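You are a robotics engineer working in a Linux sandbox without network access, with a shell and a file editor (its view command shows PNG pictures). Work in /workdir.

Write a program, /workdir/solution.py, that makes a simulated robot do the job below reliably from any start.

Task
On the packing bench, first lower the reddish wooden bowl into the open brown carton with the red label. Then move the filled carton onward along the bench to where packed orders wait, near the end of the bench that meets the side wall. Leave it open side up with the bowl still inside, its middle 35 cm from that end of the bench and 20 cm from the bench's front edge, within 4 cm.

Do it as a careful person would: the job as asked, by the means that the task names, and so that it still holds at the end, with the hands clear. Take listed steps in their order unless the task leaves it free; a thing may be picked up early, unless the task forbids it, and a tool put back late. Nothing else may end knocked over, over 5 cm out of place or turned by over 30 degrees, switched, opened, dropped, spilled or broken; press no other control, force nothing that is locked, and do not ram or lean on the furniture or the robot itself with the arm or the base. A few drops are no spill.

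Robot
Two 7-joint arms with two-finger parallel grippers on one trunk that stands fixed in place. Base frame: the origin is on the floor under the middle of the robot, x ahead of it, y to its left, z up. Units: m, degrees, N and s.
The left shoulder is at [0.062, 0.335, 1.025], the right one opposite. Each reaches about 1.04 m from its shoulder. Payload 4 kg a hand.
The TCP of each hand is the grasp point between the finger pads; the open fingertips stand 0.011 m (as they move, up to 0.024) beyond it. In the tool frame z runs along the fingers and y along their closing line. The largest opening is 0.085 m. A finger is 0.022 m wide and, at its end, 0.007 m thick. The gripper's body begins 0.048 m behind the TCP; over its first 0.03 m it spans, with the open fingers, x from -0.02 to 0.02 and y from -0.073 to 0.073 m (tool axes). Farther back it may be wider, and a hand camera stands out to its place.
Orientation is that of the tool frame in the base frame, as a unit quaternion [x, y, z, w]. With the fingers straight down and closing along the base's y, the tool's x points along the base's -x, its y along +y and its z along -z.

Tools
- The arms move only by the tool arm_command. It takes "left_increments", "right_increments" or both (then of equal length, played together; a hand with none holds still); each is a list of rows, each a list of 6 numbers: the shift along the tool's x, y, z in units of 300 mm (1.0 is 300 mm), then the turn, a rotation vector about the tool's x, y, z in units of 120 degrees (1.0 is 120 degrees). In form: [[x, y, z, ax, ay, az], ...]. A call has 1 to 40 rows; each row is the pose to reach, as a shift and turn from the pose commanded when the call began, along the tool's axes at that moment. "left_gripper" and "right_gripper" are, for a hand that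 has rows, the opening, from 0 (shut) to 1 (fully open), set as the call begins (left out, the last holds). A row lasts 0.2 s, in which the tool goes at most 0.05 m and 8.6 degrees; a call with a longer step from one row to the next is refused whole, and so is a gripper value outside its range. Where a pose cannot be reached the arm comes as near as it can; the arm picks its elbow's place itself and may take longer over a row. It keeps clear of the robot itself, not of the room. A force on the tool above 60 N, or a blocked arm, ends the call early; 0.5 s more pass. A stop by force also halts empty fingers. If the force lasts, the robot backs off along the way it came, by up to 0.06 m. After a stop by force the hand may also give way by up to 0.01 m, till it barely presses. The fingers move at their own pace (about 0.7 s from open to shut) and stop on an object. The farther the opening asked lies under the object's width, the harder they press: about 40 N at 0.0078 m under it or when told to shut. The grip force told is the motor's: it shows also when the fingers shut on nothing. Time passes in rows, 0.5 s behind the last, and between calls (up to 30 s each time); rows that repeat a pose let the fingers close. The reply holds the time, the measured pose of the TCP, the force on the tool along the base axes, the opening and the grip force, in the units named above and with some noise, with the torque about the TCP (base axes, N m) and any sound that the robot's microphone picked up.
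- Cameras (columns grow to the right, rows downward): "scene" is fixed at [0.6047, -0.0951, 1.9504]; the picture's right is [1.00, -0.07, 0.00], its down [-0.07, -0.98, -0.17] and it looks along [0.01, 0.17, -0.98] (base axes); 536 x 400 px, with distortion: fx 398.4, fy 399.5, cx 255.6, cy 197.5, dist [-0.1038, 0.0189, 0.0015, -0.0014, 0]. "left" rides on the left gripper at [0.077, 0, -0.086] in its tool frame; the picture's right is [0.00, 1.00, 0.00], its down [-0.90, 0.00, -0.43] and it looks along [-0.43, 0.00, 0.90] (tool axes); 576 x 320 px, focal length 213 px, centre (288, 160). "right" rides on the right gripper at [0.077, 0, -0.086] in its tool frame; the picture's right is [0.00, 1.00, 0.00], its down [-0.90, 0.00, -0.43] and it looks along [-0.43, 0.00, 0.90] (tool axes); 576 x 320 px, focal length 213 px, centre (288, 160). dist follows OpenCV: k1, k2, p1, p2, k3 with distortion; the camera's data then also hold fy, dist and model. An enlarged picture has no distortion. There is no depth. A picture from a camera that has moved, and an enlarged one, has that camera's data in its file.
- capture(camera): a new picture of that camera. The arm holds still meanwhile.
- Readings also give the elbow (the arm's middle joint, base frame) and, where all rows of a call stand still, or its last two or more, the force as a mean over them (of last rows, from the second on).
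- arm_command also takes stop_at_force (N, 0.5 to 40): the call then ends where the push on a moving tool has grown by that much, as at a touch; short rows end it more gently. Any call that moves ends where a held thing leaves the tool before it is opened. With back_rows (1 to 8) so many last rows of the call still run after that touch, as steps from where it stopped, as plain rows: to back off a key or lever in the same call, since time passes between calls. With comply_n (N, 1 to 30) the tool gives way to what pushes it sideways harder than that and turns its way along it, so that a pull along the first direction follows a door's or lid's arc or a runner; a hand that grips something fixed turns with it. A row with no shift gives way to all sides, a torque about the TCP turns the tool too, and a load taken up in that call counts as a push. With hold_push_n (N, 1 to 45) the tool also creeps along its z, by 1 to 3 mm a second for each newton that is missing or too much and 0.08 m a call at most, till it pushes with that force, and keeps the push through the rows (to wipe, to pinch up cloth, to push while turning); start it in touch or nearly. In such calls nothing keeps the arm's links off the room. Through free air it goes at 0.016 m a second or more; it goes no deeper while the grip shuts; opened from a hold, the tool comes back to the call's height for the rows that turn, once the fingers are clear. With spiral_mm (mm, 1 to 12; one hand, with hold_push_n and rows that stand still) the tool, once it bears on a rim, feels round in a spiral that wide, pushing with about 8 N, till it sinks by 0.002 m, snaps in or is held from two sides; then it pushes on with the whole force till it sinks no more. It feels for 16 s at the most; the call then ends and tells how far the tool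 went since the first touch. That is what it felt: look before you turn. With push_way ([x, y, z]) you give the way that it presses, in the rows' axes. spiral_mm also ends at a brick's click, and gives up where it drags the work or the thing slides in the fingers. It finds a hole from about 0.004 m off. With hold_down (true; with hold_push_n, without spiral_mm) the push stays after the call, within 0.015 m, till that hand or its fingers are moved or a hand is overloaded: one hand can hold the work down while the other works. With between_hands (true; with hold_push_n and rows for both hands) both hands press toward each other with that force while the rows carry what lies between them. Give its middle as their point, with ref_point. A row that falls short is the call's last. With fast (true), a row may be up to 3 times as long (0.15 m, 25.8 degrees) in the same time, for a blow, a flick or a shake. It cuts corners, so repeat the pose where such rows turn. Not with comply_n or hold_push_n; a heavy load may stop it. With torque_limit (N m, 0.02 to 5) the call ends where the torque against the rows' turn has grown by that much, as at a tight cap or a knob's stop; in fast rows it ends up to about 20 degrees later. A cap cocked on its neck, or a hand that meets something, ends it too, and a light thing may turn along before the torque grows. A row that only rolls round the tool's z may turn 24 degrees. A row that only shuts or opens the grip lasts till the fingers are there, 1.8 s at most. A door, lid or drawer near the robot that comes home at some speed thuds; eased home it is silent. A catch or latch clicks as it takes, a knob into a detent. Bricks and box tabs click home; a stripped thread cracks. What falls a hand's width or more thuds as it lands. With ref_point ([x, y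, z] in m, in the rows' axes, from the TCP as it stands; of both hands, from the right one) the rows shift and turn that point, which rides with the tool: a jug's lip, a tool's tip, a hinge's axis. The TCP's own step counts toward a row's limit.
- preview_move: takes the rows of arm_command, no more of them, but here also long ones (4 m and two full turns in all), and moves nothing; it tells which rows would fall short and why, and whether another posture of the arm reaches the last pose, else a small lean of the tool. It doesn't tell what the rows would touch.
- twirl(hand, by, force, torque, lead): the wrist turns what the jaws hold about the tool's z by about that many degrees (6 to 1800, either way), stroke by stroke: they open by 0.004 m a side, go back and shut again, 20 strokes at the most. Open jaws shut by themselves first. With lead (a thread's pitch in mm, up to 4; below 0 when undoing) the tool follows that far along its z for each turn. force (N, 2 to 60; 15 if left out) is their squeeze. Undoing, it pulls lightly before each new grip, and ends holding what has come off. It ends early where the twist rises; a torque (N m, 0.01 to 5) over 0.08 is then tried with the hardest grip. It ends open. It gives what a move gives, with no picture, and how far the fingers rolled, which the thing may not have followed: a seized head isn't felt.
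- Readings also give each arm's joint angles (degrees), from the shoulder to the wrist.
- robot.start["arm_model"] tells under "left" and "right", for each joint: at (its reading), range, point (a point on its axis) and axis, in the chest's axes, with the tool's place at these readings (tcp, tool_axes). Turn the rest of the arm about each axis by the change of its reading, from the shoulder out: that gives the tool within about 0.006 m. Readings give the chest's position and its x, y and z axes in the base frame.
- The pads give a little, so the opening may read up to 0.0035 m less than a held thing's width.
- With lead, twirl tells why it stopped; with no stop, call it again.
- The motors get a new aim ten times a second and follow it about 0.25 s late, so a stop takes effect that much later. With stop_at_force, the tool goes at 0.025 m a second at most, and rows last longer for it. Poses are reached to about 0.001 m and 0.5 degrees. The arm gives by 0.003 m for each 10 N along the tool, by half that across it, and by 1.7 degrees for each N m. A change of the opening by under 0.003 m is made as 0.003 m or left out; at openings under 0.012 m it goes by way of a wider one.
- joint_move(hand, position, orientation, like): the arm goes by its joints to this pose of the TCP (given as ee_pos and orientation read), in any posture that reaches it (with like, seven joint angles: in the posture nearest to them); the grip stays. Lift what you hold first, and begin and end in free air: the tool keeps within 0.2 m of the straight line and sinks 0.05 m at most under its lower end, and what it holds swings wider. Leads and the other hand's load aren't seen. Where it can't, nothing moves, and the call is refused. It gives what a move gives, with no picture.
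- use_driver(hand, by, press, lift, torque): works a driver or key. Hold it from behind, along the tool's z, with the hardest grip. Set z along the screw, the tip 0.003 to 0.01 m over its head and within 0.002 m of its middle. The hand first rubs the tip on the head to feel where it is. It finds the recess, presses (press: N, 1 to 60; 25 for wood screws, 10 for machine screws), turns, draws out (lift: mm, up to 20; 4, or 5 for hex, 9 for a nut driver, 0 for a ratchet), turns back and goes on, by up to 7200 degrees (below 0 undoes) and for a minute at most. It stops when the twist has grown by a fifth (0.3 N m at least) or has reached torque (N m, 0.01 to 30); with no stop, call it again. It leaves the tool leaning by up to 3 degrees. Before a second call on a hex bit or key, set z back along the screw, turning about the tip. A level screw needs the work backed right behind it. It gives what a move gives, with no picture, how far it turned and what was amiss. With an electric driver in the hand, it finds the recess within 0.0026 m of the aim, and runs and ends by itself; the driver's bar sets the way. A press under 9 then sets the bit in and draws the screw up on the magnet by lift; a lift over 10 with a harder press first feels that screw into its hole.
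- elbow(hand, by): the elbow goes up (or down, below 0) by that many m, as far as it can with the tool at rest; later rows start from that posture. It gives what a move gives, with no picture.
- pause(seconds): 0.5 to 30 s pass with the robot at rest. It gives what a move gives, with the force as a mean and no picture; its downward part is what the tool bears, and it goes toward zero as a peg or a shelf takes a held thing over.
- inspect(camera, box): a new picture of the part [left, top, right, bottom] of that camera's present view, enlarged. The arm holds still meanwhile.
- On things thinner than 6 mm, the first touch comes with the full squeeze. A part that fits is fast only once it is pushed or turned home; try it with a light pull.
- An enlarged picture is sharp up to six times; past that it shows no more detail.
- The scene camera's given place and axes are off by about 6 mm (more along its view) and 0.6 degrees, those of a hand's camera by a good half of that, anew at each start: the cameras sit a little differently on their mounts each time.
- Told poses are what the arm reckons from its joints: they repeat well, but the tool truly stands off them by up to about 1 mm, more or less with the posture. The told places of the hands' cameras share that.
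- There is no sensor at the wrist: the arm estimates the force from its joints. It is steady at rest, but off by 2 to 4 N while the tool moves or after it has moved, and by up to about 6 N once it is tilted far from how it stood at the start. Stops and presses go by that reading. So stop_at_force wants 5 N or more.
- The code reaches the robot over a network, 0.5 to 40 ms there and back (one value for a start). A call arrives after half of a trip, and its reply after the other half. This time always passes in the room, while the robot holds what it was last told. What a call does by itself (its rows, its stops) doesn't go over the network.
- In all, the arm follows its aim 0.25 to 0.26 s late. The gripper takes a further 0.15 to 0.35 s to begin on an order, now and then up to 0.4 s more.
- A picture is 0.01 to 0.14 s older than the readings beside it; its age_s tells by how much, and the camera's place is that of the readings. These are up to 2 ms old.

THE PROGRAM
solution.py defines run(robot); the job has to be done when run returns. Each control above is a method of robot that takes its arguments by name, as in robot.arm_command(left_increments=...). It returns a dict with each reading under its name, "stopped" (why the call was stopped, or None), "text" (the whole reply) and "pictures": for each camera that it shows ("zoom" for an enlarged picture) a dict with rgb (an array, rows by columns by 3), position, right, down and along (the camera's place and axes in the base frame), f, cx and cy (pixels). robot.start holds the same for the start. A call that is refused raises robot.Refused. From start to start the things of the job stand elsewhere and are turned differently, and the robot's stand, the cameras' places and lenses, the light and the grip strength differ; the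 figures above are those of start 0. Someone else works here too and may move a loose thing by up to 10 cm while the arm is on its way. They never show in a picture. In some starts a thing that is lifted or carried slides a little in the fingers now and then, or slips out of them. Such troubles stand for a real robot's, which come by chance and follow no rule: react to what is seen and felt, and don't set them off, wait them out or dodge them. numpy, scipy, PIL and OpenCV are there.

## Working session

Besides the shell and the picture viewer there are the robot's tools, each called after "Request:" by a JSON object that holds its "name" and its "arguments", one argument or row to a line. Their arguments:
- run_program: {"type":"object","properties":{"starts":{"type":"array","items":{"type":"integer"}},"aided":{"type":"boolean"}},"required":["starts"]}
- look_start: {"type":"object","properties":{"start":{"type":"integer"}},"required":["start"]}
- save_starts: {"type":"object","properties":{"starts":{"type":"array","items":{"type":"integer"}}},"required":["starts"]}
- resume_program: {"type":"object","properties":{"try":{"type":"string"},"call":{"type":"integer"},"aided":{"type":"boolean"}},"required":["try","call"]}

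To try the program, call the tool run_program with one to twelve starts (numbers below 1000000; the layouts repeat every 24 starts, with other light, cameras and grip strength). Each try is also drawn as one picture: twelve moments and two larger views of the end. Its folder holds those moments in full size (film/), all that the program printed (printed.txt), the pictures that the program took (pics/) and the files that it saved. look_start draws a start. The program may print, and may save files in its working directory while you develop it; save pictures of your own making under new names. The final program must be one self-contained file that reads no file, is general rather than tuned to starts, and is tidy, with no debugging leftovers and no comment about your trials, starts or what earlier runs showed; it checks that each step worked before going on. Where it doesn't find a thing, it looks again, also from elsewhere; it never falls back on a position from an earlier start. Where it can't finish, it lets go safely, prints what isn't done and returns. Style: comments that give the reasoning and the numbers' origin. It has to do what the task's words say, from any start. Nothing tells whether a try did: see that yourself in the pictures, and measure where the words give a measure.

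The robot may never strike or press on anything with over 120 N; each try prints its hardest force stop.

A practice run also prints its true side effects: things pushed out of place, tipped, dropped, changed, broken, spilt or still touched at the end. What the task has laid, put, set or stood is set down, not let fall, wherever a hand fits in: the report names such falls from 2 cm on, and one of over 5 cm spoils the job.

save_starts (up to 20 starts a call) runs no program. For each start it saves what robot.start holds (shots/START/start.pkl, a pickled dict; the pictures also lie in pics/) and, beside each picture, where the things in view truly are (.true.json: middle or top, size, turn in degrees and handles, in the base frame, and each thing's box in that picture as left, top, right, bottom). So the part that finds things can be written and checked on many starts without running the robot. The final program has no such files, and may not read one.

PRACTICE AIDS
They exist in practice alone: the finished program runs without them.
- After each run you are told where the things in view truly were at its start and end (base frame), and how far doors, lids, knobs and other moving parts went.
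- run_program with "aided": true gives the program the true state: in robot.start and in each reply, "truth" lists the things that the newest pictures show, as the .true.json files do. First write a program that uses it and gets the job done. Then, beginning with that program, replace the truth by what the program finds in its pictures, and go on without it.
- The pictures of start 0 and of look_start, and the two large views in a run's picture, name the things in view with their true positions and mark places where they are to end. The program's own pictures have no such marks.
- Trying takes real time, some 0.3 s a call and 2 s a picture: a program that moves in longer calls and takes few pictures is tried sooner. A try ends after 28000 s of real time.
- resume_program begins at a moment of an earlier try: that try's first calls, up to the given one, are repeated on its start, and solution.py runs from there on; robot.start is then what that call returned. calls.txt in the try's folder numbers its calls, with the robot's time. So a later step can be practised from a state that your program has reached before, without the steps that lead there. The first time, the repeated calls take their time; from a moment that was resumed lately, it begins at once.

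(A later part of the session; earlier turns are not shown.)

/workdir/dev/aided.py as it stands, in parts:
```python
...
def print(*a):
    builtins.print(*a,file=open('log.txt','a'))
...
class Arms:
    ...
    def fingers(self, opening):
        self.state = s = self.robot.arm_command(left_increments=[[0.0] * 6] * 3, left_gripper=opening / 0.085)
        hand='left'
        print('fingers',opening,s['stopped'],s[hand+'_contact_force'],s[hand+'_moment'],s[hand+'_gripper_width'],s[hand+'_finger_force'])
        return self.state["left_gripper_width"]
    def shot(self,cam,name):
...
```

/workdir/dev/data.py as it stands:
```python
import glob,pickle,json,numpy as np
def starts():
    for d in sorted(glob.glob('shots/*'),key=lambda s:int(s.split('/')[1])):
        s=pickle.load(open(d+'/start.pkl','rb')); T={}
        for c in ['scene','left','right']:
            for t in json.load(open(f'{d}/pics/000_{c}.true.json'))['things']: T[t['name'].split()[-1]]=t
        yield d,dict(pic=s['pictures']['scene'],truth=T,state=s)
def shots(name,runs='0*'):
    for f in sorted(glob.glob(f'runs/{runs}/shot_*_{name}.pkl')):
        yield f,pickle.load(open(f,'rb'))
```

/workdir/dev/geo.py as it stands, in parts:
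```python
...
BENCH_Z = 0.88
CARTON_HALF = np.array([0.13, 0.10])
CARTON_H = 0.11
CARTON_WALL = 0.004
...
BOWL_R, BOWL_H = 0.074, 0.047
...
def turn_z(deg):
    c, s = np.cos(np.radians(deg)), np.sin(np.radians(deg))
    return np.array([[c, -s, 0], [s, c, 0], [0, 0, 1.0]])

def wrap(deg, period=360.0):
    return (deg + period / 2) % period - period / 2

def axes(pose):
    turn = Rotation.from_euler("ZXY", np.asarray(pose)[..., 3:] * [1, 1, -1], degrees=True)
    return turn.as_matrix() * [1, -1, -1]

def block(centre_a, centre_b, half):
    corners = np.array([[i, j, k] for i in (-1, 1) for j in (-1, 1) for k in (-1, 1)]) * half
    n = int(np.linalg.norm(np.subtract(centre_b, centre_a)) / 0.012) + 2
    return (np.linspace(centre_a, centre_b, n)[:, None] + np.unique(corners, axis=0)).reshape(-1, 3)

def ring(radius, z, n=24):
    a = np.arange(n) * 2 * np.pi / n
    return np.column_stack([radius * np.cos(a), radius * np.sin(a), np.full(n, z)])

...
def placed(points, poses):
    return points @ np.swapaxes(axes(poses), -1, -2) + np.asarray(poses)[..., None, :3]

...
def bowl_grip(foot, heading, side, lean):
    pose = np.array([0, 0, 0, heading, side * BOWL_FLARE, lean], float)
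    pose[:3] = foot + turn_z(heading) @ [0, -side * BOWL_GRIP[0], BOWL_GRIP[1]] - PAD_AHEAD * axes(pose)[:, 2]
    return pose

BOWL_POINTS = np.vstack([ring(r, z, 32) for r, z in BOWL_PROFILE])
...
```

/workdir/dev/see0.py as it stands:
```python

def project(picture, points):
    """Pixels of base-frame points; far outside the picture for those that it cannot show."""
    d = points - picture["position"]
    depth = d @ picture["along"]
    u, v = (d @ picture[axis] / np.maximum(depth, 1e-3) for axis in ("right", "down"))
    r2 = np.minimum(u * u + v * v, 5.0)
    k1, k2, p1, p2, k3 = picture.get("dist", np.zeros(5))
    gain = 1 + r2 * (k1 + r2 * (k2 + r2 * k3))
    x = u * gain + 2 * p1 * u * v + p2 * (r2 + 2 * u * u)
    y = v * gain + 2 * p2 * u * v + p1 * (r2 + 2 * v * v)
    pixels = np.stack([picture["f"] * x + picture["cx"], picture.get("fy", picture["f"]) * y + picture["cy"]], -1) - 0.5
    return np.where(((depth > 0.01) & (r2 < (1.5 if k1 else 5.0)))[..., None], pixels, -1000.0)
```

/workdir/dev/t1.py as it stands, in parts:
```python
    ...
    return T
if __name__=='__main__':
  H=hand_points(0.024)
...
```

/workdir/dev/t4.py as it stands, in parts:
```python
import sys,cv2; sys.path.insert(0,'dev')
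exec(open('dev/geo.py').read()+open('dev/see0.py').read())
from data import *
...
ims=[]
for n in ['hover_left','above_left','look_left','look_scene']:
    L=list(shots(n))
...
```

View /workdir/dev/a.png

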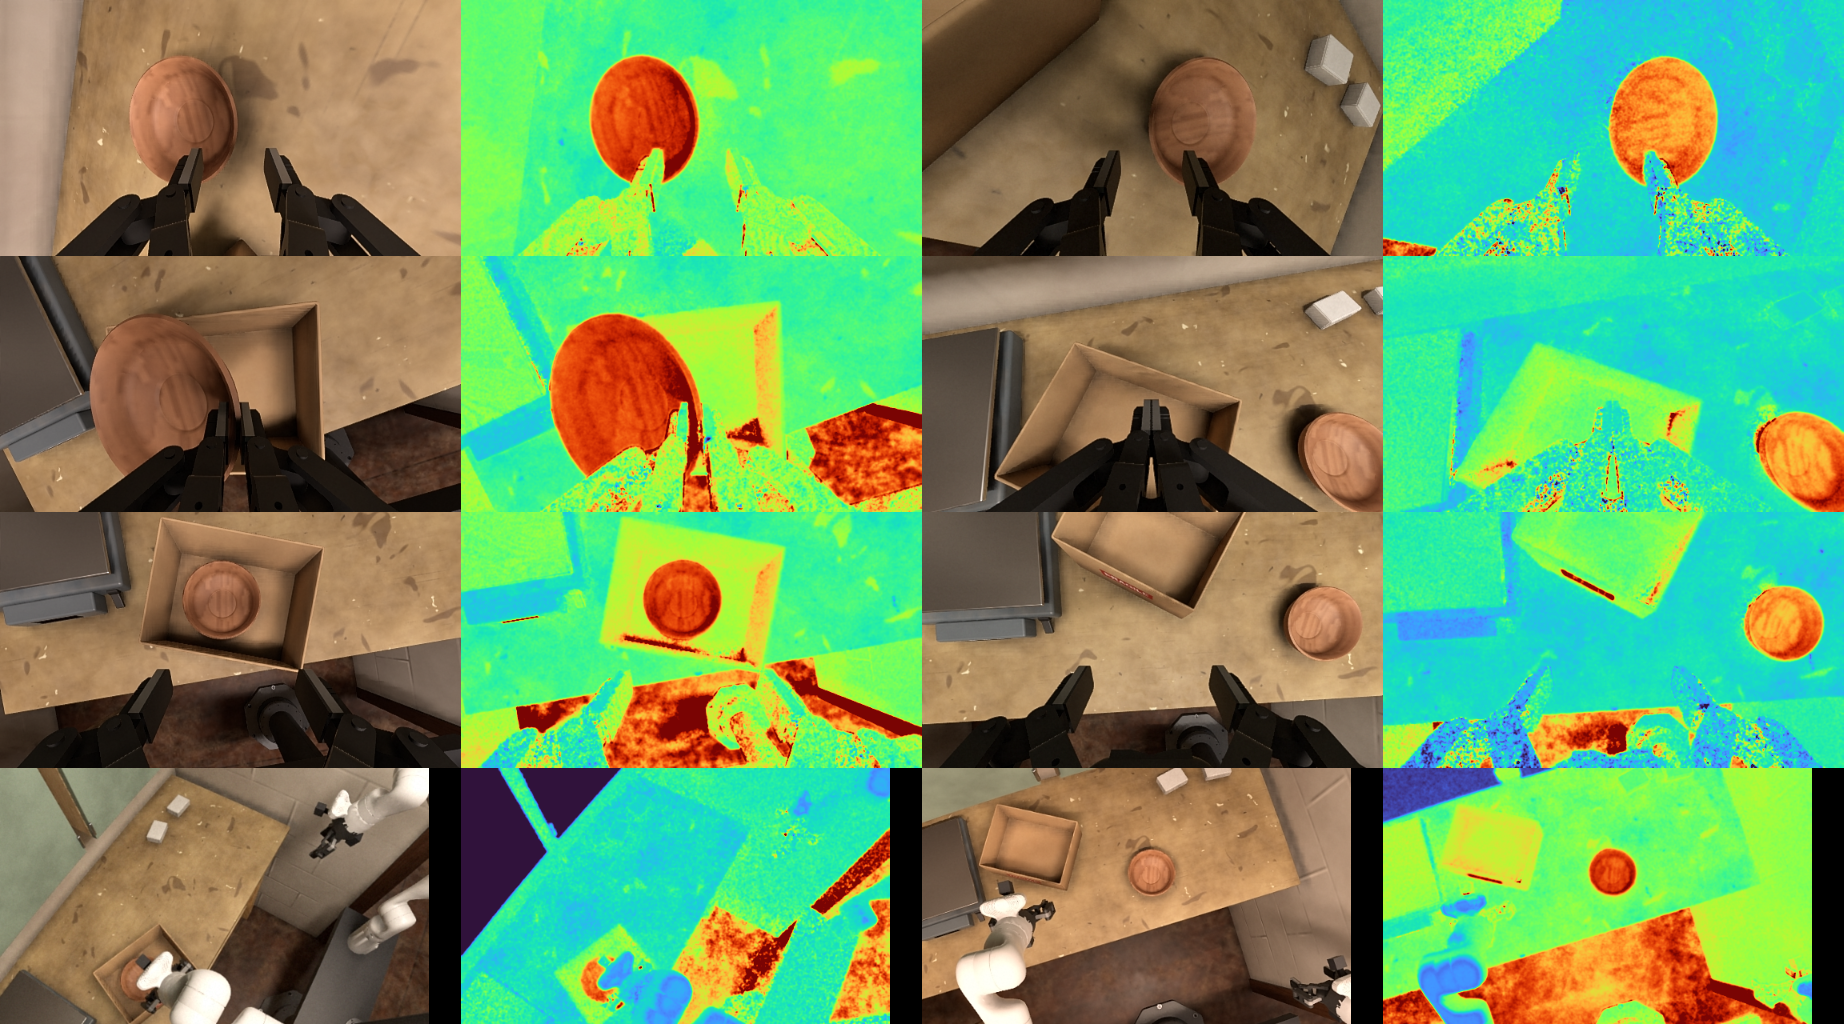

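```bash
cd /workdir; cat > dev/see.py <<'E'
import cv2
from scipy.optimize import least_squares
RIM_Z = 0.045

class View:
    def __init__(self, picture):
        self.picture = picture
        r, g, b = np.moveaxis(np.log(cv2.GaussianBlur(picture["rgb"].astype(np.float32), (0, 0), 0.6) + 6), -1, 0)
        self.colour = np.dstack([g, (r - g) - 0.55 * (g - b), g - b])
        self.free = np.ones(g.shape, np.uint8)

    def hide(self, points, margin=5):
        pixels = project(self.picture, points)
        hull = cv2.convexHull(np.round(pixels[pixels[:, 0] > -999]).astype(np.int32))
        cv2.fillConvexPoly(self.free, hull, 0)
        cv2.polylines(self.free, [hull], True, 0, 2 * margin)

    def hide_fingers(self, pose, opening):
        for part in finger_parts(opening):
            self.hide(placed(part, pose))

    def blurred(self, grain, z):
        sigma = 0.4 * grain * self.picture["f"] / (self.picture["position"][2] - z)
        return cv2.GaussianBlur(self.colour, (0, 0), max(sigma, 0.3))

    def sample(self, points, colour=None):
        pixels = project(self.picture, points).astype(np.float32)
        values = cv2.remap(self.colour if colour is None else colour, pixels, None, cv2.INTER_LINEAR, borderMode=cv2.BORDER_REPLICATE)
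        return values, cv2.remap(self.free, pixels, None, cv2.INTER_NEAREST).astype(np.float32)

def finger_parts(opening):
    y = opening / 2
    tip = 0.057 * np.cos(np.arcsin((y - 0.005) / 0.057)) - 0.032
    parts = [block((0, -0.045, -0.06), (0, 0.045, -0.06), (0.02, 0, 0.008))]
    for s in (-1, 1):
        joint = (0, s * (y + 0.017), tip - 0.05)
        parts.append(block((0, s * (y + 0.006), tip), (0, s * (y + 0.007), tip - 0.04), (0.011, 0.007, 0)))
        parts.append(np.vstack([block(joint, joint, (0.019, 0.017, 0.008)),
                                block((0, s * 0.006, -0.07), (0, s * 0.07, -0.072), (0.018, 0, 0.005))]))
    return parts

def grid(centre, z, half, grain, yaw=0.0):
    n = int(half / grain)
    a = np.arange(-n, n + 1) * grain
    R = turn_z(yaw)
    return np.array([centre[0], centre[1], z]) + a[:, None, None] * R[:, 0] + a[None, :, None] * R[:, 1]

def moved(image, axis, n):
    """image[i + n] along that axis"""
    return np.roll(image, -int(round(n)), axis)

def match_outline(view, sides, z, evidence, centre, radius, yaws, grain, probe):
    size = max(max(abs(at), abs(a), abs(b)) for _, _, at, a, b in sides)
    colour = view.blurred(grain, z)
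    best = (-np.inf,)
    for yaw in yaws:
        points = grid(centre, z, radius + size + probe + 2 * grain, grain, yaw)
        values, free = view.sample(points, colour)
        found, shown = np.zeros((2, 2) + free.shape, np.float32)
        for axis, sign, at, a, b in sides:
            n = sign * probe / grain
            seen = free * moved(free, axis, n) * moved(free, axis, -n)
            proof = evidence(moved(values, axis, -n), values, moved(values, axis, n)) * seen
            length = int((b - a) / grain) | 1
            for total, layer in ((found, proof), (shown, seen)):
                summed = cv2.boxFilter(layer, -1, (length, 1) if axis == 0 else (1, length), normalize=False)
                total[axis] += moved(moved(summed, axis, at / grain), 1 - axis, (a + b) / 2 / grain) * grain
        score = found.sum(0) - 0.4 * shown.sum(0)
        score[np.linalg.norm(points[..., :2] - centre[:2], axis=-1) > radius] = -np.inf
        i, j = np.unravel_index(np.argmax(score), score.shape)
        if score[i, j] > best[0]:
            best = (score[i, j], np.r_[points[i, j, :2], yaw], found[:, i, j].copy(), shown[:, i, j].copy())
    return best[1], best[2], best[2].sum() / max(best[3].sum(), 1e-6)

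def rim_evidence(inside, on, outside):
    inner, outer = on - inside, on - outside
    cardboard = np.clip((on[..., 2] - 0.14) / 0.06, 0, 1) * np.clip((inside[..., 2] - 0.12) / 0.06, 0, 1)
    return cardboard * (np.clip(inner[..., 0] / 0.12, 0, 1) + np.clip(np.maximum(outer[..., 0] / 0.15, 0) + outer[..., 1] / 0.05, 0, 1)) / 2

CARTON_SIDES = [(axis, sign, sign * (CARTON_HALF[axis] - CARTON_WALL / 2), -CARTON_HALF[1 - axis], CARTON_HALF[1 - axis])
                for axis in (0, 1) for sign in (-1, 1)]

def find_carton(view, centre, radius, yaws):
    z = BENCH_Z + CARTON_H
    rough, found, share = match_outline(view, CARTON_SIDES, z, rim_evidence, centre, radius, yaws, 0.004, 0.008)
    far = view.picture["position"][2] - z > 0.6
    return match_outline(view, CARTON_SIDES, z, rim_evidence, rough, 0.01, rough[2] + np.arange(-3, 3.1, 0.5), 0.001, 0.006 if far else 0.004)

def edge_evidence(inside, on, outside):
    fall = inside - outside
    wood = np.clip((inside[..., 2] - 0.16) / 0.06, 0, 1)
    return wood * np.clip(np.maximum(fall[..., 0] / 0.8, fall[..., 2] / 0.12), 0, 1)

BENCH_SIDES = [(0, -1, 0, 0, 0.5), (1, -1, 0, 0, 0.3)]

def find_corner(view, centre, radius):
    rough, found, share = match_outline(view, BENCH_SIDES, BENCH_Z, edge_evidence, centre, radius, np.arange(-15, 15.1, 1.5), 0.005, 0.005)
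    return match_outline(view, BENCH_SIDES, BENCH_Z, edge_evidence, rough, 0.012, rough[2] + np.arange(-1.5, 1.6, 0.3), 0.0015, 0.0015)

def fit_rim(view, centre, frame, spans, tilting):
    spokes = ring(1.0, 0.0, 90)
    for span in spans:
        radii = BOWL_R + np.arange(-span - 0.003, span + 0.0031, 0.0005)
        values, free = view.sample(centre + radii[None, :, None] * (spokes @ frame.T)[:, None])
        red = cv2.blur(values[..., 1], (5, 1))
        fall = (red[:, :-12] - red[:, 12:]) * free[:, :-12] * free[:, 12:]
        peak = cv2.blur(fall, (5, 1)).argmax(1)
        good = fall[np.arange(len(peak)), peak] > 0.04
        shown = free[:, len(radii) // 2] > 0
        if good.sum() < 15:
            return centre, frame, 0, 0
        rays = centre + radii[peak + 6, None] * (spokes @ frame.T) - view.picture["position"]
        rays = rays[good]

        def unpack(x):
            return centre + frame @ (x[:3] * [1, 1, tilting]), frame @ Rotation.from_rotvec(np.r_[x[3:], 0] * tilting).as_matrix()

        def misfit(x):
            c, F = unpack(x)
            eye = view.picture["position"] - c
            hits = eye - rays * ((eye @ F[:, 2]) / (rays @ F[:, 2]))[:, None]
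            return np.r_[np.linalg.norm(hits, axis=1) - BOWL_R, x * [0.02, 0.02, 0.02, 0.002, 0.002]]

        fit = least_squares(misfit, np.zeros(5), loss="cauchy", f_scale=0.0015)
        centre, frame = unpack(fit.x)
    on_rim = (np.abs(fit.fun[:-5]) < 0.003).sum()
    return centre, frame, on_rim / len(spokes), on_rim / max(shown.sum(), 1)

def find_bowl(view, centre, radius, foot_z=BENCH_Z):
    z, grain = foot_z + RIM_Z, 0.004
    points = grid(centre, z, radius + 0.1, grain)
    values, free = view.sample(points, view.blurred(1.5 * grain, z))
    layers = np.dstack([values[..., 1], free])
    score = np.zeros(free.shape)
    for dx, dy, _ in ring(1 / grain, 0, 32):
        inner, outer = (moved(moved(layers, 0, r * dx), 1, r * dy) for r in (BOWL_R - 0.01, BOWL_R + 0.01))
        score += (np.clip((inner[..., 0] - outer[..., 0]) / 0.08, -0.5, 1) - 0.4) * inner[..., 1] * outer[..., 1]
    score[np.linalg.norm(points[..., :2] - centre[:2], axis=-1) > radius] = -np.inf
    rough = points[np.unravel_index(np.argmax(score), score.shape)]
    rim, _, arc, share = fit_rim(view, rough, np.eye(3), (0.012, 0.006), False)
    return np.r_[rim[:2], foot_z], arc, share
E
cat > dev/t5.py <<'E'
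import sys,cv2,time; sys.path.insert(0,'dev')
exec(open('dev/geo.py').read()+open('dev/see0.py').read()+open('dev/see.py').read())
from data import *
np.set_printoptions(precision=2,suppress=True,linewidth=200)
def view(d,f):
    v=View(d['pic'])
    if f.endswith('left.pkl'): v.hide_fingers(d['pose'],d['state']['left_gripper_width'])
    if f.endswith('right.pkl'):
        s=d['state']; R=Rotation.from_quat(s['right_orientation']).as_matrix()
        v.hide_fingers(np.r_[s['right_ee_pos'],Rotation.from_matrix(R * [1, -1, -1]).as_euler("ZXY", degrees=True) * [1, 1, -1]],0.085)
    return v
def report(name,rows,lim):
    F=[r[0] for r in rows]; A=np.array([r[1] for r in rows])
    print(name,len(A),'mean',A.mean(0),'sd',A.std(0),'\n   min',A.min(0),'max',A.max(0))
    for f,a in zip(F,A):
        if lim(a): print('    ',f,a)
if __name__=='__main__':
    t=time.time()
    rows=[];rc=[]
    for f,d in starts():
        v=View(d['pic']);T=d['truth']
        b,arc,share=find_bowl(v,np.array([0.9,0.05]),0.45)
        rows.append((f,[*(b[:2]-T['bowl']['centre'][:2])*1e3,arc,share]))
        c,found,share=find_carton(v,np.array([0.85,0.1]),0.45,np.arange(0,180,3))
        rc.append((f,[*(c[:2]-T['carton']['centre'][:2])*1e3,wrap(c[2]-T['carton']['yaw'],180),*found,share]))
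    report('scene bowl',rows,lambda a:np.hypot(*a[:2])>30)
    report('scene carton',rc,lambda a:np.hypot(*a[:2])>30 or abs(a[2])>3)
    print(time.time()-t)
    rows=[]
    for f,d in shots('bench_right'):
        try: top=next(dd for ff,dd in starts() if ff=='shots/%d'%(int(f.split('start')[1].split('/')[0])%24))['truth']['bench']['top']
        except KeyError: continue
        c,found,share=find_corner(view(d,f),np.array([0.6,-0.5]),0.25)
        g=c[:2]+turn_z(c[2])[:2,:2]@[0.2,0.35]
        rows.append((f,[*(g-(np.array(top[:2])-[0.1,0.33]))*1e3,c[2],*found,share]))
    report('goal',rows,lambda a:np.hypot(*a[:2])>12)
    for name in ['high_left','hover_left','look_left','final_left']:
        rows=[]
        for f,d in shots(name):
            T=d['truth']
            if 'bowl' not in T: continue
            B=np.array(T['bowl']['centre'])
            b,arc,share=find_bowl(view(d,f),B+[0.05,-0.04,0],0.14,B[2]-0.024)
            rows.append((f,[*(b[:2]-B[:2])*1e3,arc,share]))
        report('bowl '+name,rows,lambda a:np.hypot(*a[:2])>9)
    for name in ['above_left','look_left','chover_left','final_left']:
        rows=[]
        for f,d in shots(name):
            T=d['truth']; C=np.array([*T['carton']['centre'][:2],T['carton']['yaw']]); v=view(d,f)
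            if name=='above_left' and T['bowl']['centre'][2]>1:
                p=d['pose']; side=1 if (axes(p).T@(T['bowl']['centre']-p[:3]))[1]<0 else -1
                g=bowl_grip(np.zeros(3),0,side,p[5]); v.hide(placed((BOWL_POINTS-g[:3])@axes(g),p),10)
            c,found,share=find_carton(v,C[:2]+[0.05,-0.04],0.13,C[2]+np.arange(-23,25,3))
            rows.append((f,[*(c[:2]-C[:2])*1e3,wrap(c[2]-C[2],180),*found,share]))
        report('carton '+name,rows,lambda a:np.hypot(*a[:2])>9 or abs(a[2])>2)
    print(time.time()-t)
E
python3 dev/t5.py
```

```text
scene bowl 40 mean [ 4.67 -0.26  0.92  0.92] sd [7.31 7.86 0.07 0.07] 
   min [-10.1  -14.87   0.73   0.73] max [22.55 16.17  1.    1.  ]
scene carton 40 mean [ 0.01 -0.74  0.2   0.32  0.43  0.83] sd [6.88 7.52 0.59 0.04 0.05 0.08] 
   min [-16.91 -14.38  -1.5    0.25   0.3    0.6 ] max [14.2  14.76  1.5   0.39  0.51  0.95]
58.793017625808716
goal 25 mean [ 0.07 -0.71 -0.11  0.26  0.23  0.78] sd [3.95 3.15 0.25 0.05 0.01 0.06] 
   min [-8.   -9.05 -0.6   0.19  0.2   0.64] max [10.65  3.52  0.3   0.42  0.25  0.86]
bowl high_left 31 mean [ 1.26 -0.28  0.77  0.91] sd [2.97 2.78 0.1  0.13] 
   min [-4.34 -5.12  0.58  0.66] max [7.42 6.04 0.91 1.01]
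     runs/010_start24/shot_01_high_left.pkl [ 7.42 -5.12  0.58  0.66]
bowl hover_left 30 mean [ 1.57 -0.27  0.67  0.83] sd [4.24 3.68 0.14 0.17] 
   min [ -6.6  -12.54   0.42   0.51] max [11.32  9.94  0.83  1.  ]
     runs/010_start18/shot_02_hover_left.pkl [-3.11  9.94  0.78  0.85]
     runs/010_start19/shot_02_hover_left.pkl [ 9.83 -1.23  0.52  0.67]
     runs/010_start24/shot_02_hover_left.pkl [ 11.32 -12.54   0.48   0.6 ]
     runs/010_start24/shot_06_hover_left.pkl [ 9.53 -1.39  0.42  0.51]
bowl look_left 24 mean [0.89 0.98 0.85 0.85] sd [3.1  3.43 0.14 0.12] 
   min [-3.55 -5.94  0.39  0.56] max [8.17 9.53 1.   1.  ]
     runs/010_start14/shot_09_look_left.pkl [2.39 9.53 0.76 0.76]
bowl final_left 24 mean [ 2.45 -1.83  0.82  0.83] sd [6.85 9.3  0.18 0.16] 
   min [ -5.39 -44.76   0.17   0.28] max [29.79  5.32  1.    1.  ]
     runs/010_start17/shot_14_final_left.pkl [ 29.79 -44.76   0.17   0.28]
     runs/010_start19/shot_14_final_left.pkl [ 9.82 -0.16  0.78  0.78]
     runs/010_start24/shot_18_final_left.pkl [ 9.01 -0.9   0.69  0.69]
carton above_left 24 mean [-0.8   0.32  0.    0.11  0.19  0.9 ] sd [4.43 2.28 0.48 0.07 0.07 0.05] 
   min [-13.88  -5.31  -1.     0.     0.03   0.79] max [7.07 4.6  1.   0.27 0.3  0.99]
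     runs/009_start1/shot_05_above_left.pkl [-13.88  -1.05  -0.5    0.     0.04   0.99]
carton look_left 24 mean [0.27 0.71 0.02 0.26 0.4  0.82] sd [4.9  3.01 0.49 0.07 0.07 0.11] 
   min [-6.35 -4.75 -1.    0.14  0.25  0.52] max [18.43  9.36  1.    0.38  0.48  0.95]
     runs/009_start3/shot_09_look_left.pkl [18.43  3.96 -1.    0.14  0.4   0.83]
     runs/009_start5/shot_09_look_left.pkl [1.68 9.36 0.5  0.17 0.26 0.52]
carton chover_left 24 mean [-1.76  1.06  0.04  0.15  0.28  0.84] sd [5.15 3.49 0.43 0.06 0.1  0.1 ] 
   min [-14.36  -5.67  -0.5    0.04   0.11   0.65] max [11.64 11.83  1.    0.26  0.47  0.98]
     runs/009_start4/shot_11_chover_left.pkl [-10.56  -5.67   0.     0.19   0.21   0.69]
     runs/009_start5/shot_11_chover_left.pkl [-14.36  11.83   0.     0.15   0.32   0.65]
     runs/010_start16/shot_11_chover_left.pkl [-10.3    8.01   1.     0.16   0.28   0.71]
     runs/010_start21/shot_11_chover_left.pkl [11.64  6.16 -0.5   0.1   0.24  0.68]
carton final_left 24 mean [0.04 0.83 0.06 0.3  0.41 0.79] sd [3.93 2.91 0.33 0.06 0.06 0.11] 
   min [-6.83 -3.81 -1.    0.2   0.28  0.56] max [ 7.39 10.09  0.5   0.38  0.49  0.92]
     runs/009_start5/shot_14_final_left.pkl [ 4.62 10.09  0.    0.21  0.28  0.56]
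124.4051685333252
```

```bash
cd /workdir && ls dev && wc -l dev/*.py && cat dev/geo.py dev/plan.py
```

```text
a.png
aided.py
data.py
geo.py
lib.py
mont.py
ov.py
pick.py
plan.py
scene_0.png
scene_12.png
see.py
see0.py
sheet.py
shots.py
t1.py
t2.py
t3.py
t4.py
t5.py
  119 dev/aided.py
   10 dev/data.py
   86 dev/geo.py
   30 dev/lib.py
    5 dev/mont.py
   21 dev/ov.py
   11 dev/pick.py
  122 dev/plan.py
  141 dev/see.py
   13 dev/see0.py
   17 dev/sheet.py
    9 dev/shots.py
   27 dev/t1.py
   24 dev/t2.py
   10 dev/t3.py
   30 dev/t4.py
   56 dev/t5.py
  731 total
import numpy as np
from scipy.spatial.transform import Rotation

BENCH_Z = 0.88
CARTON_HALF = np.array([0.13, 0.10])
CARTON_H = 0.11
CARTON_WALL = 0.004
CARTON_FLOOR = 0.004
BOWL_R, BOWL_H = 0.074, 0.047
BOWL_FLARE = 21.0
BOWL_PROFILE = [(0.033, 0.0), (0.058, 0.014), (0.066, 0.024), (0.075, 0.046)]
BOWL_GRIP = (0.068, 0.037)
PAD_AHEAD = 0.012
SHOULDER = {"left": np.array([0.06, 0.33, 1.025]), "right": np.array([0.06, -0.33, 1.025])}
UPPER_ARM, FOREARM, HAND_LENGTH = 0.421, 0.314, 0.31
REACH = 0.724
EASY_REACH = 0.70

def turn_z(deg):
    c, s = np.cos(np.radians(deg)), np.sin(np.radians(deg))
    return np.array([[c, -s, 0], [s, c, 0], [0, 0, 1.0]])

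def wrap(deg, period=360.0):
    return (deg + period / 2) % period - period / 2

def axes(pose):
    turn = Rotation.from_euler("ZXY", np.asarray(pose)[..., 3:] * [1, 1, -1], degrees=True)
    return turn.as_matrix() * [1, -1, -1]

def block(centre_a, centre_b, half):
    corners = np.array([[i, j, k] for i in (-1, 1) for j in (-1, 1) for k in (-1, 1)]) * half
    n = int(np.linalg.norm(np.subtract(centre_b, centre_a)) / 0.012) + 2
    return (np.linspace(centre_a, centre_b, n)[:, None] + np.unique(corners, axis=0)).reshape(-1, 3)

def ring(radius, z, n=24):
    a = np.arange(n) * 2 * np.pi / n
    return np.column_stack([radius * np.cos(a), radius * np.sin(a), np.full(n, z)])

def hand_points(opening):
    swing = np.arcsin((opening / 2 - 0.005) / 0.057)
    tip = 0.057 * np.cos(swing) - 0.032
    knuckle = (0.063 + 0.2 * min(opening, 0.05), -0.066 - 0.2 * opening)
    parts = []
    for s in (-1, 1):
        y = s * (opening / 2 + 0.005)
        joint = (0, s * (opening / 2 + 0.031), tip - 0.048)
        parts += [block((0, y, tip), (0, y, tip - 0.037), (0.011, 0.005, 0)),
                  block(joint, (0, s * knuckle[0], knuckle[1]), (0.015, 0, 0.005))]
    parts += [block((0, -0.045, -0.085), (0, 0.045, -0.085), (0.02, 0, 0)),
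              block((-0.052, -0.02, -0.101), (-0.052, 0.02, -0.101), (0, 0, 0.019)),
              block((0.068, 0, -0.092), (0.101, 0, -0.092), (0, 0.013, 0.01))]
    parts += [ring(0.043, z, 16) for z in (-0.10, -0.12, -0.14, -0.16, -0.18)]
    return np.vstack(parts)

def placed(points, poses):
    return points @ np.swapaxes(axes(poses), -1, -2) + np.asarray(poses)[..., None, :3]

def wrist(poses, hand="left"):
    return poses[..., :3] - HAND_LENGTH * axes(poses)[..., 2] - SHOULDER[hand]

def stretch(poses):
    return np.linalg.norm(wrist(poses), axis=-1)

def pulled_in(poses, reach):
    w = wrist(poses)
    out = np.linalg.norm(w[..., :2], axis=-1)
    excess = np.maximum(out - np.sqrt(np.maximum(reach ** 2 - w[..., 2] ** 2, 0)), 0)
    poses = poses.copy()
    poses[..., :2] -= w[..., :2] * (excess / out)[..., None]
    return poses

def bowl_grip(foot, heading, side, lean):
    pose = np.array([0, 0, 0, heading, side * BOWL_FLARE, lean], float)
    pose[:3] = foot + turn_z(heading) @ [0, -side * BOWL_GRIP[0], BOWL_GRIP[1]] - PAD_AHEAD * axes(pose)[:, 2]
    return pose

BOWL_POINTS = np.vstack([ring(r, z, 32) for r, z in BOWL_PROFILE])

def in_carton_axes(points, carton):
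    return (points - [carton[0], carton[1], BENCH_Z]) @ turn_z(carton[2])

def wall_gap(points, carton):
    q = in_carton_axes(points, carton)
    d = np.abs(q[..., :2]) - (CARTON_HALF - CARTON_WALL / 2)
    side = np.linalg.norm(np.maximum(d, 0), axis=-1) + np.minimum(d.max(-1), 0)
    return np.hypot(np.abs(side), np.maximum(q[..., 2] - CARTON_H, 0)) - CARTON_WALL / 2

def line(a, b, n):
    return a + (b - a) * np.linspace(0, 1, n)[:, None]

def facing(pose, hand="left"):
    """The same pose with its heading counted from the arm's direction, as the last joint does."""
    d = pose[..., :2] - SHOULDER[hand][:2]
    ahead = np.degrees(np.arctan2(d[..., 1], d[..., 0]))
    pose = pose.copy()
    pose[..., 3] = ahead + wrap(pose[..., 3] - ahead)
    return pose

def strain(poses):
    """0 for poses that the left arm takes with ease, infinite for those it cannot take."""
    w = wrist(poses)
    d = np.linalg.norm(w, axis=-1)
    bearing = np.arctan2(w[..., 1], w[..., 0])
    at_wrist = np.arccos(np.clip((d ** 2 + FOREARM ** 2 - UPPER_ARM ** 2) / (2 * d * FOREARM), -1, 1))
    rise = np.arcsin(w[..., 2] / d) - at_wrist
    forearm = np.stack([np.cos(rise) * np.cos(bearing), np.cos(rise) * np.sin(bearing), np.sin(rise)], -1)
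    bend = np.degrees(np.arccos(np.clip((forearm * axes(poses)[..., 2]).sum(-1), -1, 1)))
    roll = np.abs(wrap(poses[..., 3] - np.degrees(bearing)))
    cost = (np.maximum(d - 0.68, 0) / 0.04) ** 2 + (np.maximum(bend - 95, 0) / 15) ** 2 \
        + (np.maximum(30 - bend, 0) / 15) ** 2 + (roll / 120) ** 2
    return np.where((d > REACH + 1e-6) | (bend > 110) | (roll > 120), np.inf, cost).max()

def shifted(pose, shift):
    return pose + np.r_[shift, 0, 0, 0]

def held_bowl(side, lean):
    grip = bowl_grip(np.zeros(3), 0, side, lean)
    return (BOWL_POINTS - grip[:3]) @ axes(grip)

def over_carton(pose, load):
    low = placed(load, pose)[:, 2].min()
    return pulled_in(shifted(pose, [0, 0, BENCH_Z + CARTON_H + 0.03 - low]), EASY_REACH)

HAND_NARROW = hand_points(0.024)
HAND_WIDE = hand_points(0.045)

def plan_lowering(carton, load, heading, tilt, lean):
    pose = np.array([carton[0], carton[1], 0, heading, tilt, lean], float)
    pose[2] = BENCH_Z + CARTON_FLOOR - placed(load, pose)[:, 2].min()
    both = np.vstack([HAND_NARROW, load])
    q = in_carton_axes(placed(both, pose), carton)
    q = q[q[:, 2] < CARTON_H + 0.012, :2]
    middle = (q.min(0) + q.max(0)) / 2
    room = CARTON_HALF - CARTON_WALL - (q.max(0) - q.min(0)) / 2
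    if room.min() < 0.008:
        return np.inf, None, None
    spare = np.maximum(room - 0.025, 0)
    bowl_middle = in_carton_axes(placed(load, pose), carton)[:, :2].mean(0)
    shift = np.clip(-bowl_middle, -middle - spare, -middle + spare)
    pose = facing(shifted(pose, turn_z(carton[2]) @ [*shift, 0]))
    above = over_carton(pose, load)
    way = line(above, pose, 12)
    cost = strain(way[[0, -1]])
    if cost == np.inf:
        return np.inf, None, None
    gap = wall_gap(placed(both, way), carton).min()
    if gap < 0.008:
        return np.inf, None, None
    return cost + (max(0.022 - gap, 0) / 0.004) ** 2, above, pose

def plan_pick(bowl, carton, heading, side, lean):
    grip = facing(bowl_grip(bowl, heading, side, lean))
    hover = shifted(grip, -0.07 * axes(grip)[:, 2])
    load = held_bowl(side, lean)
    lifted = over_carton(grip, load)
    cost = strain(np.array([grip, hover, lifted]))
    if cost == np.inf:
        return np.inf, None
    high = pulled_in(shifted(hover, [0, 0, 0.1]), EASY_REACH)
    gap = wall_gap(placed(HAND_WIDE, np.vstack([line(high, hover, 6), line(hover, grip, 6)])), carton).min()
    rise = wall_gap(placed(np.vstack([HAND_NARROW, load]), line(grip, lifted, 8)), carton).min()
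    now = wall_gap(BOWL_POINTS + bowl, carton).min()
    if gap < 0.008 or rise < min(0.008, now - 0.004):
        return np.inf, None
    return cost + (max(0.035 - gap, 0) / 0.012) ** 2, grip

def plan_transfer(bowl, carton):
    plans = []
    for side in (-1, 1):
        for lean in (20, 32, 44):
            load = held_bowl(side, lean)
            pick = min((plan_pick(bowl, carton, h, side, lean) for h in range(-140, 100, 10)), key=lambda p: p[0])
            if pick[0] == np.inf:
                continue
            for tip in (7, 14, 21):
                put = min((plan_lowering(carton, load, h, side * (BOWL_FLARE - tip), lean)
                           for h in range(-120, 120, 6)), key=lambda p: p[0])
                plans.append((pick[0] + put[0] + (tip / 21) ** 2 + (lean / 50) ** 2, pick[1], put[2], side, lean, tip, pick[0], put[0]))
    plans = [p for p in plans if p[0] < np.inf]
    return sorted(plans, key=lambda p: p[0])

def slide_way(grip, carton, goal, turn, n=12):
    way = []
    for t in np.linspace(0, 1, n):
        angle = turn * max(0, t - 0.2) / 0.8
        middle = carton[:2] + t * (goal - carton[:2])
        way.append([*(middle + turn_z(angle)[:2, :2] @ (grip[:2] - carton[:2])), grip[2], grip[3] + angle, grip[4], grip[5]])
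    return np.array(way)

def plan_slide(carton, goal):
    plans = []
    travel = goal - carton[:2]
    for k in range(4):
        out, along = CARTON_HALF[k % 2] - CARTON_WALL / 2, CARTON_HALF[1 - k % 2]
        normal = carton[2] + 90 * k
        for offset in np.linspace(-1, 1, 5) * (along - 0.05):
            lever = turn_z(normal)[:2, :2] @ [out, offset]
            twist = abs(lever[0] * travel[1] - lever[1] * travel[0]) / max(np.linalg.norm(travel), 0.1)
            for heading in (normal - 90, normal + 90):
                for lean in (0, 15, 30, 42):
                    grip = facing(np.array([*(carton[:2] + lever), BENCH_Z + CARTON_H - 0.012 + 0.006 * lean / 42, heading, 0, lean]))
                    for turn in (0, -15, 15, -30, 30, -45, 45, -60):
                        way = slide_way(grip, carton, goal, turn, 5)
                        up = way[[0, -1]] - 0.07 * np.c_[axes(way[[0, -1]])[..., 2], np.zeros((2, 3))]
                        cost = strain(np.vstack([way, up]))
                        if cost < np.inf:
                            plans.append((cost + (turn / 25) ** 2 + (twist / 0.12) ** 2 + (lean / 60) ** 2, grip, turn, twist))
    return sorted(plans, key=lambda p: p[0])
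```

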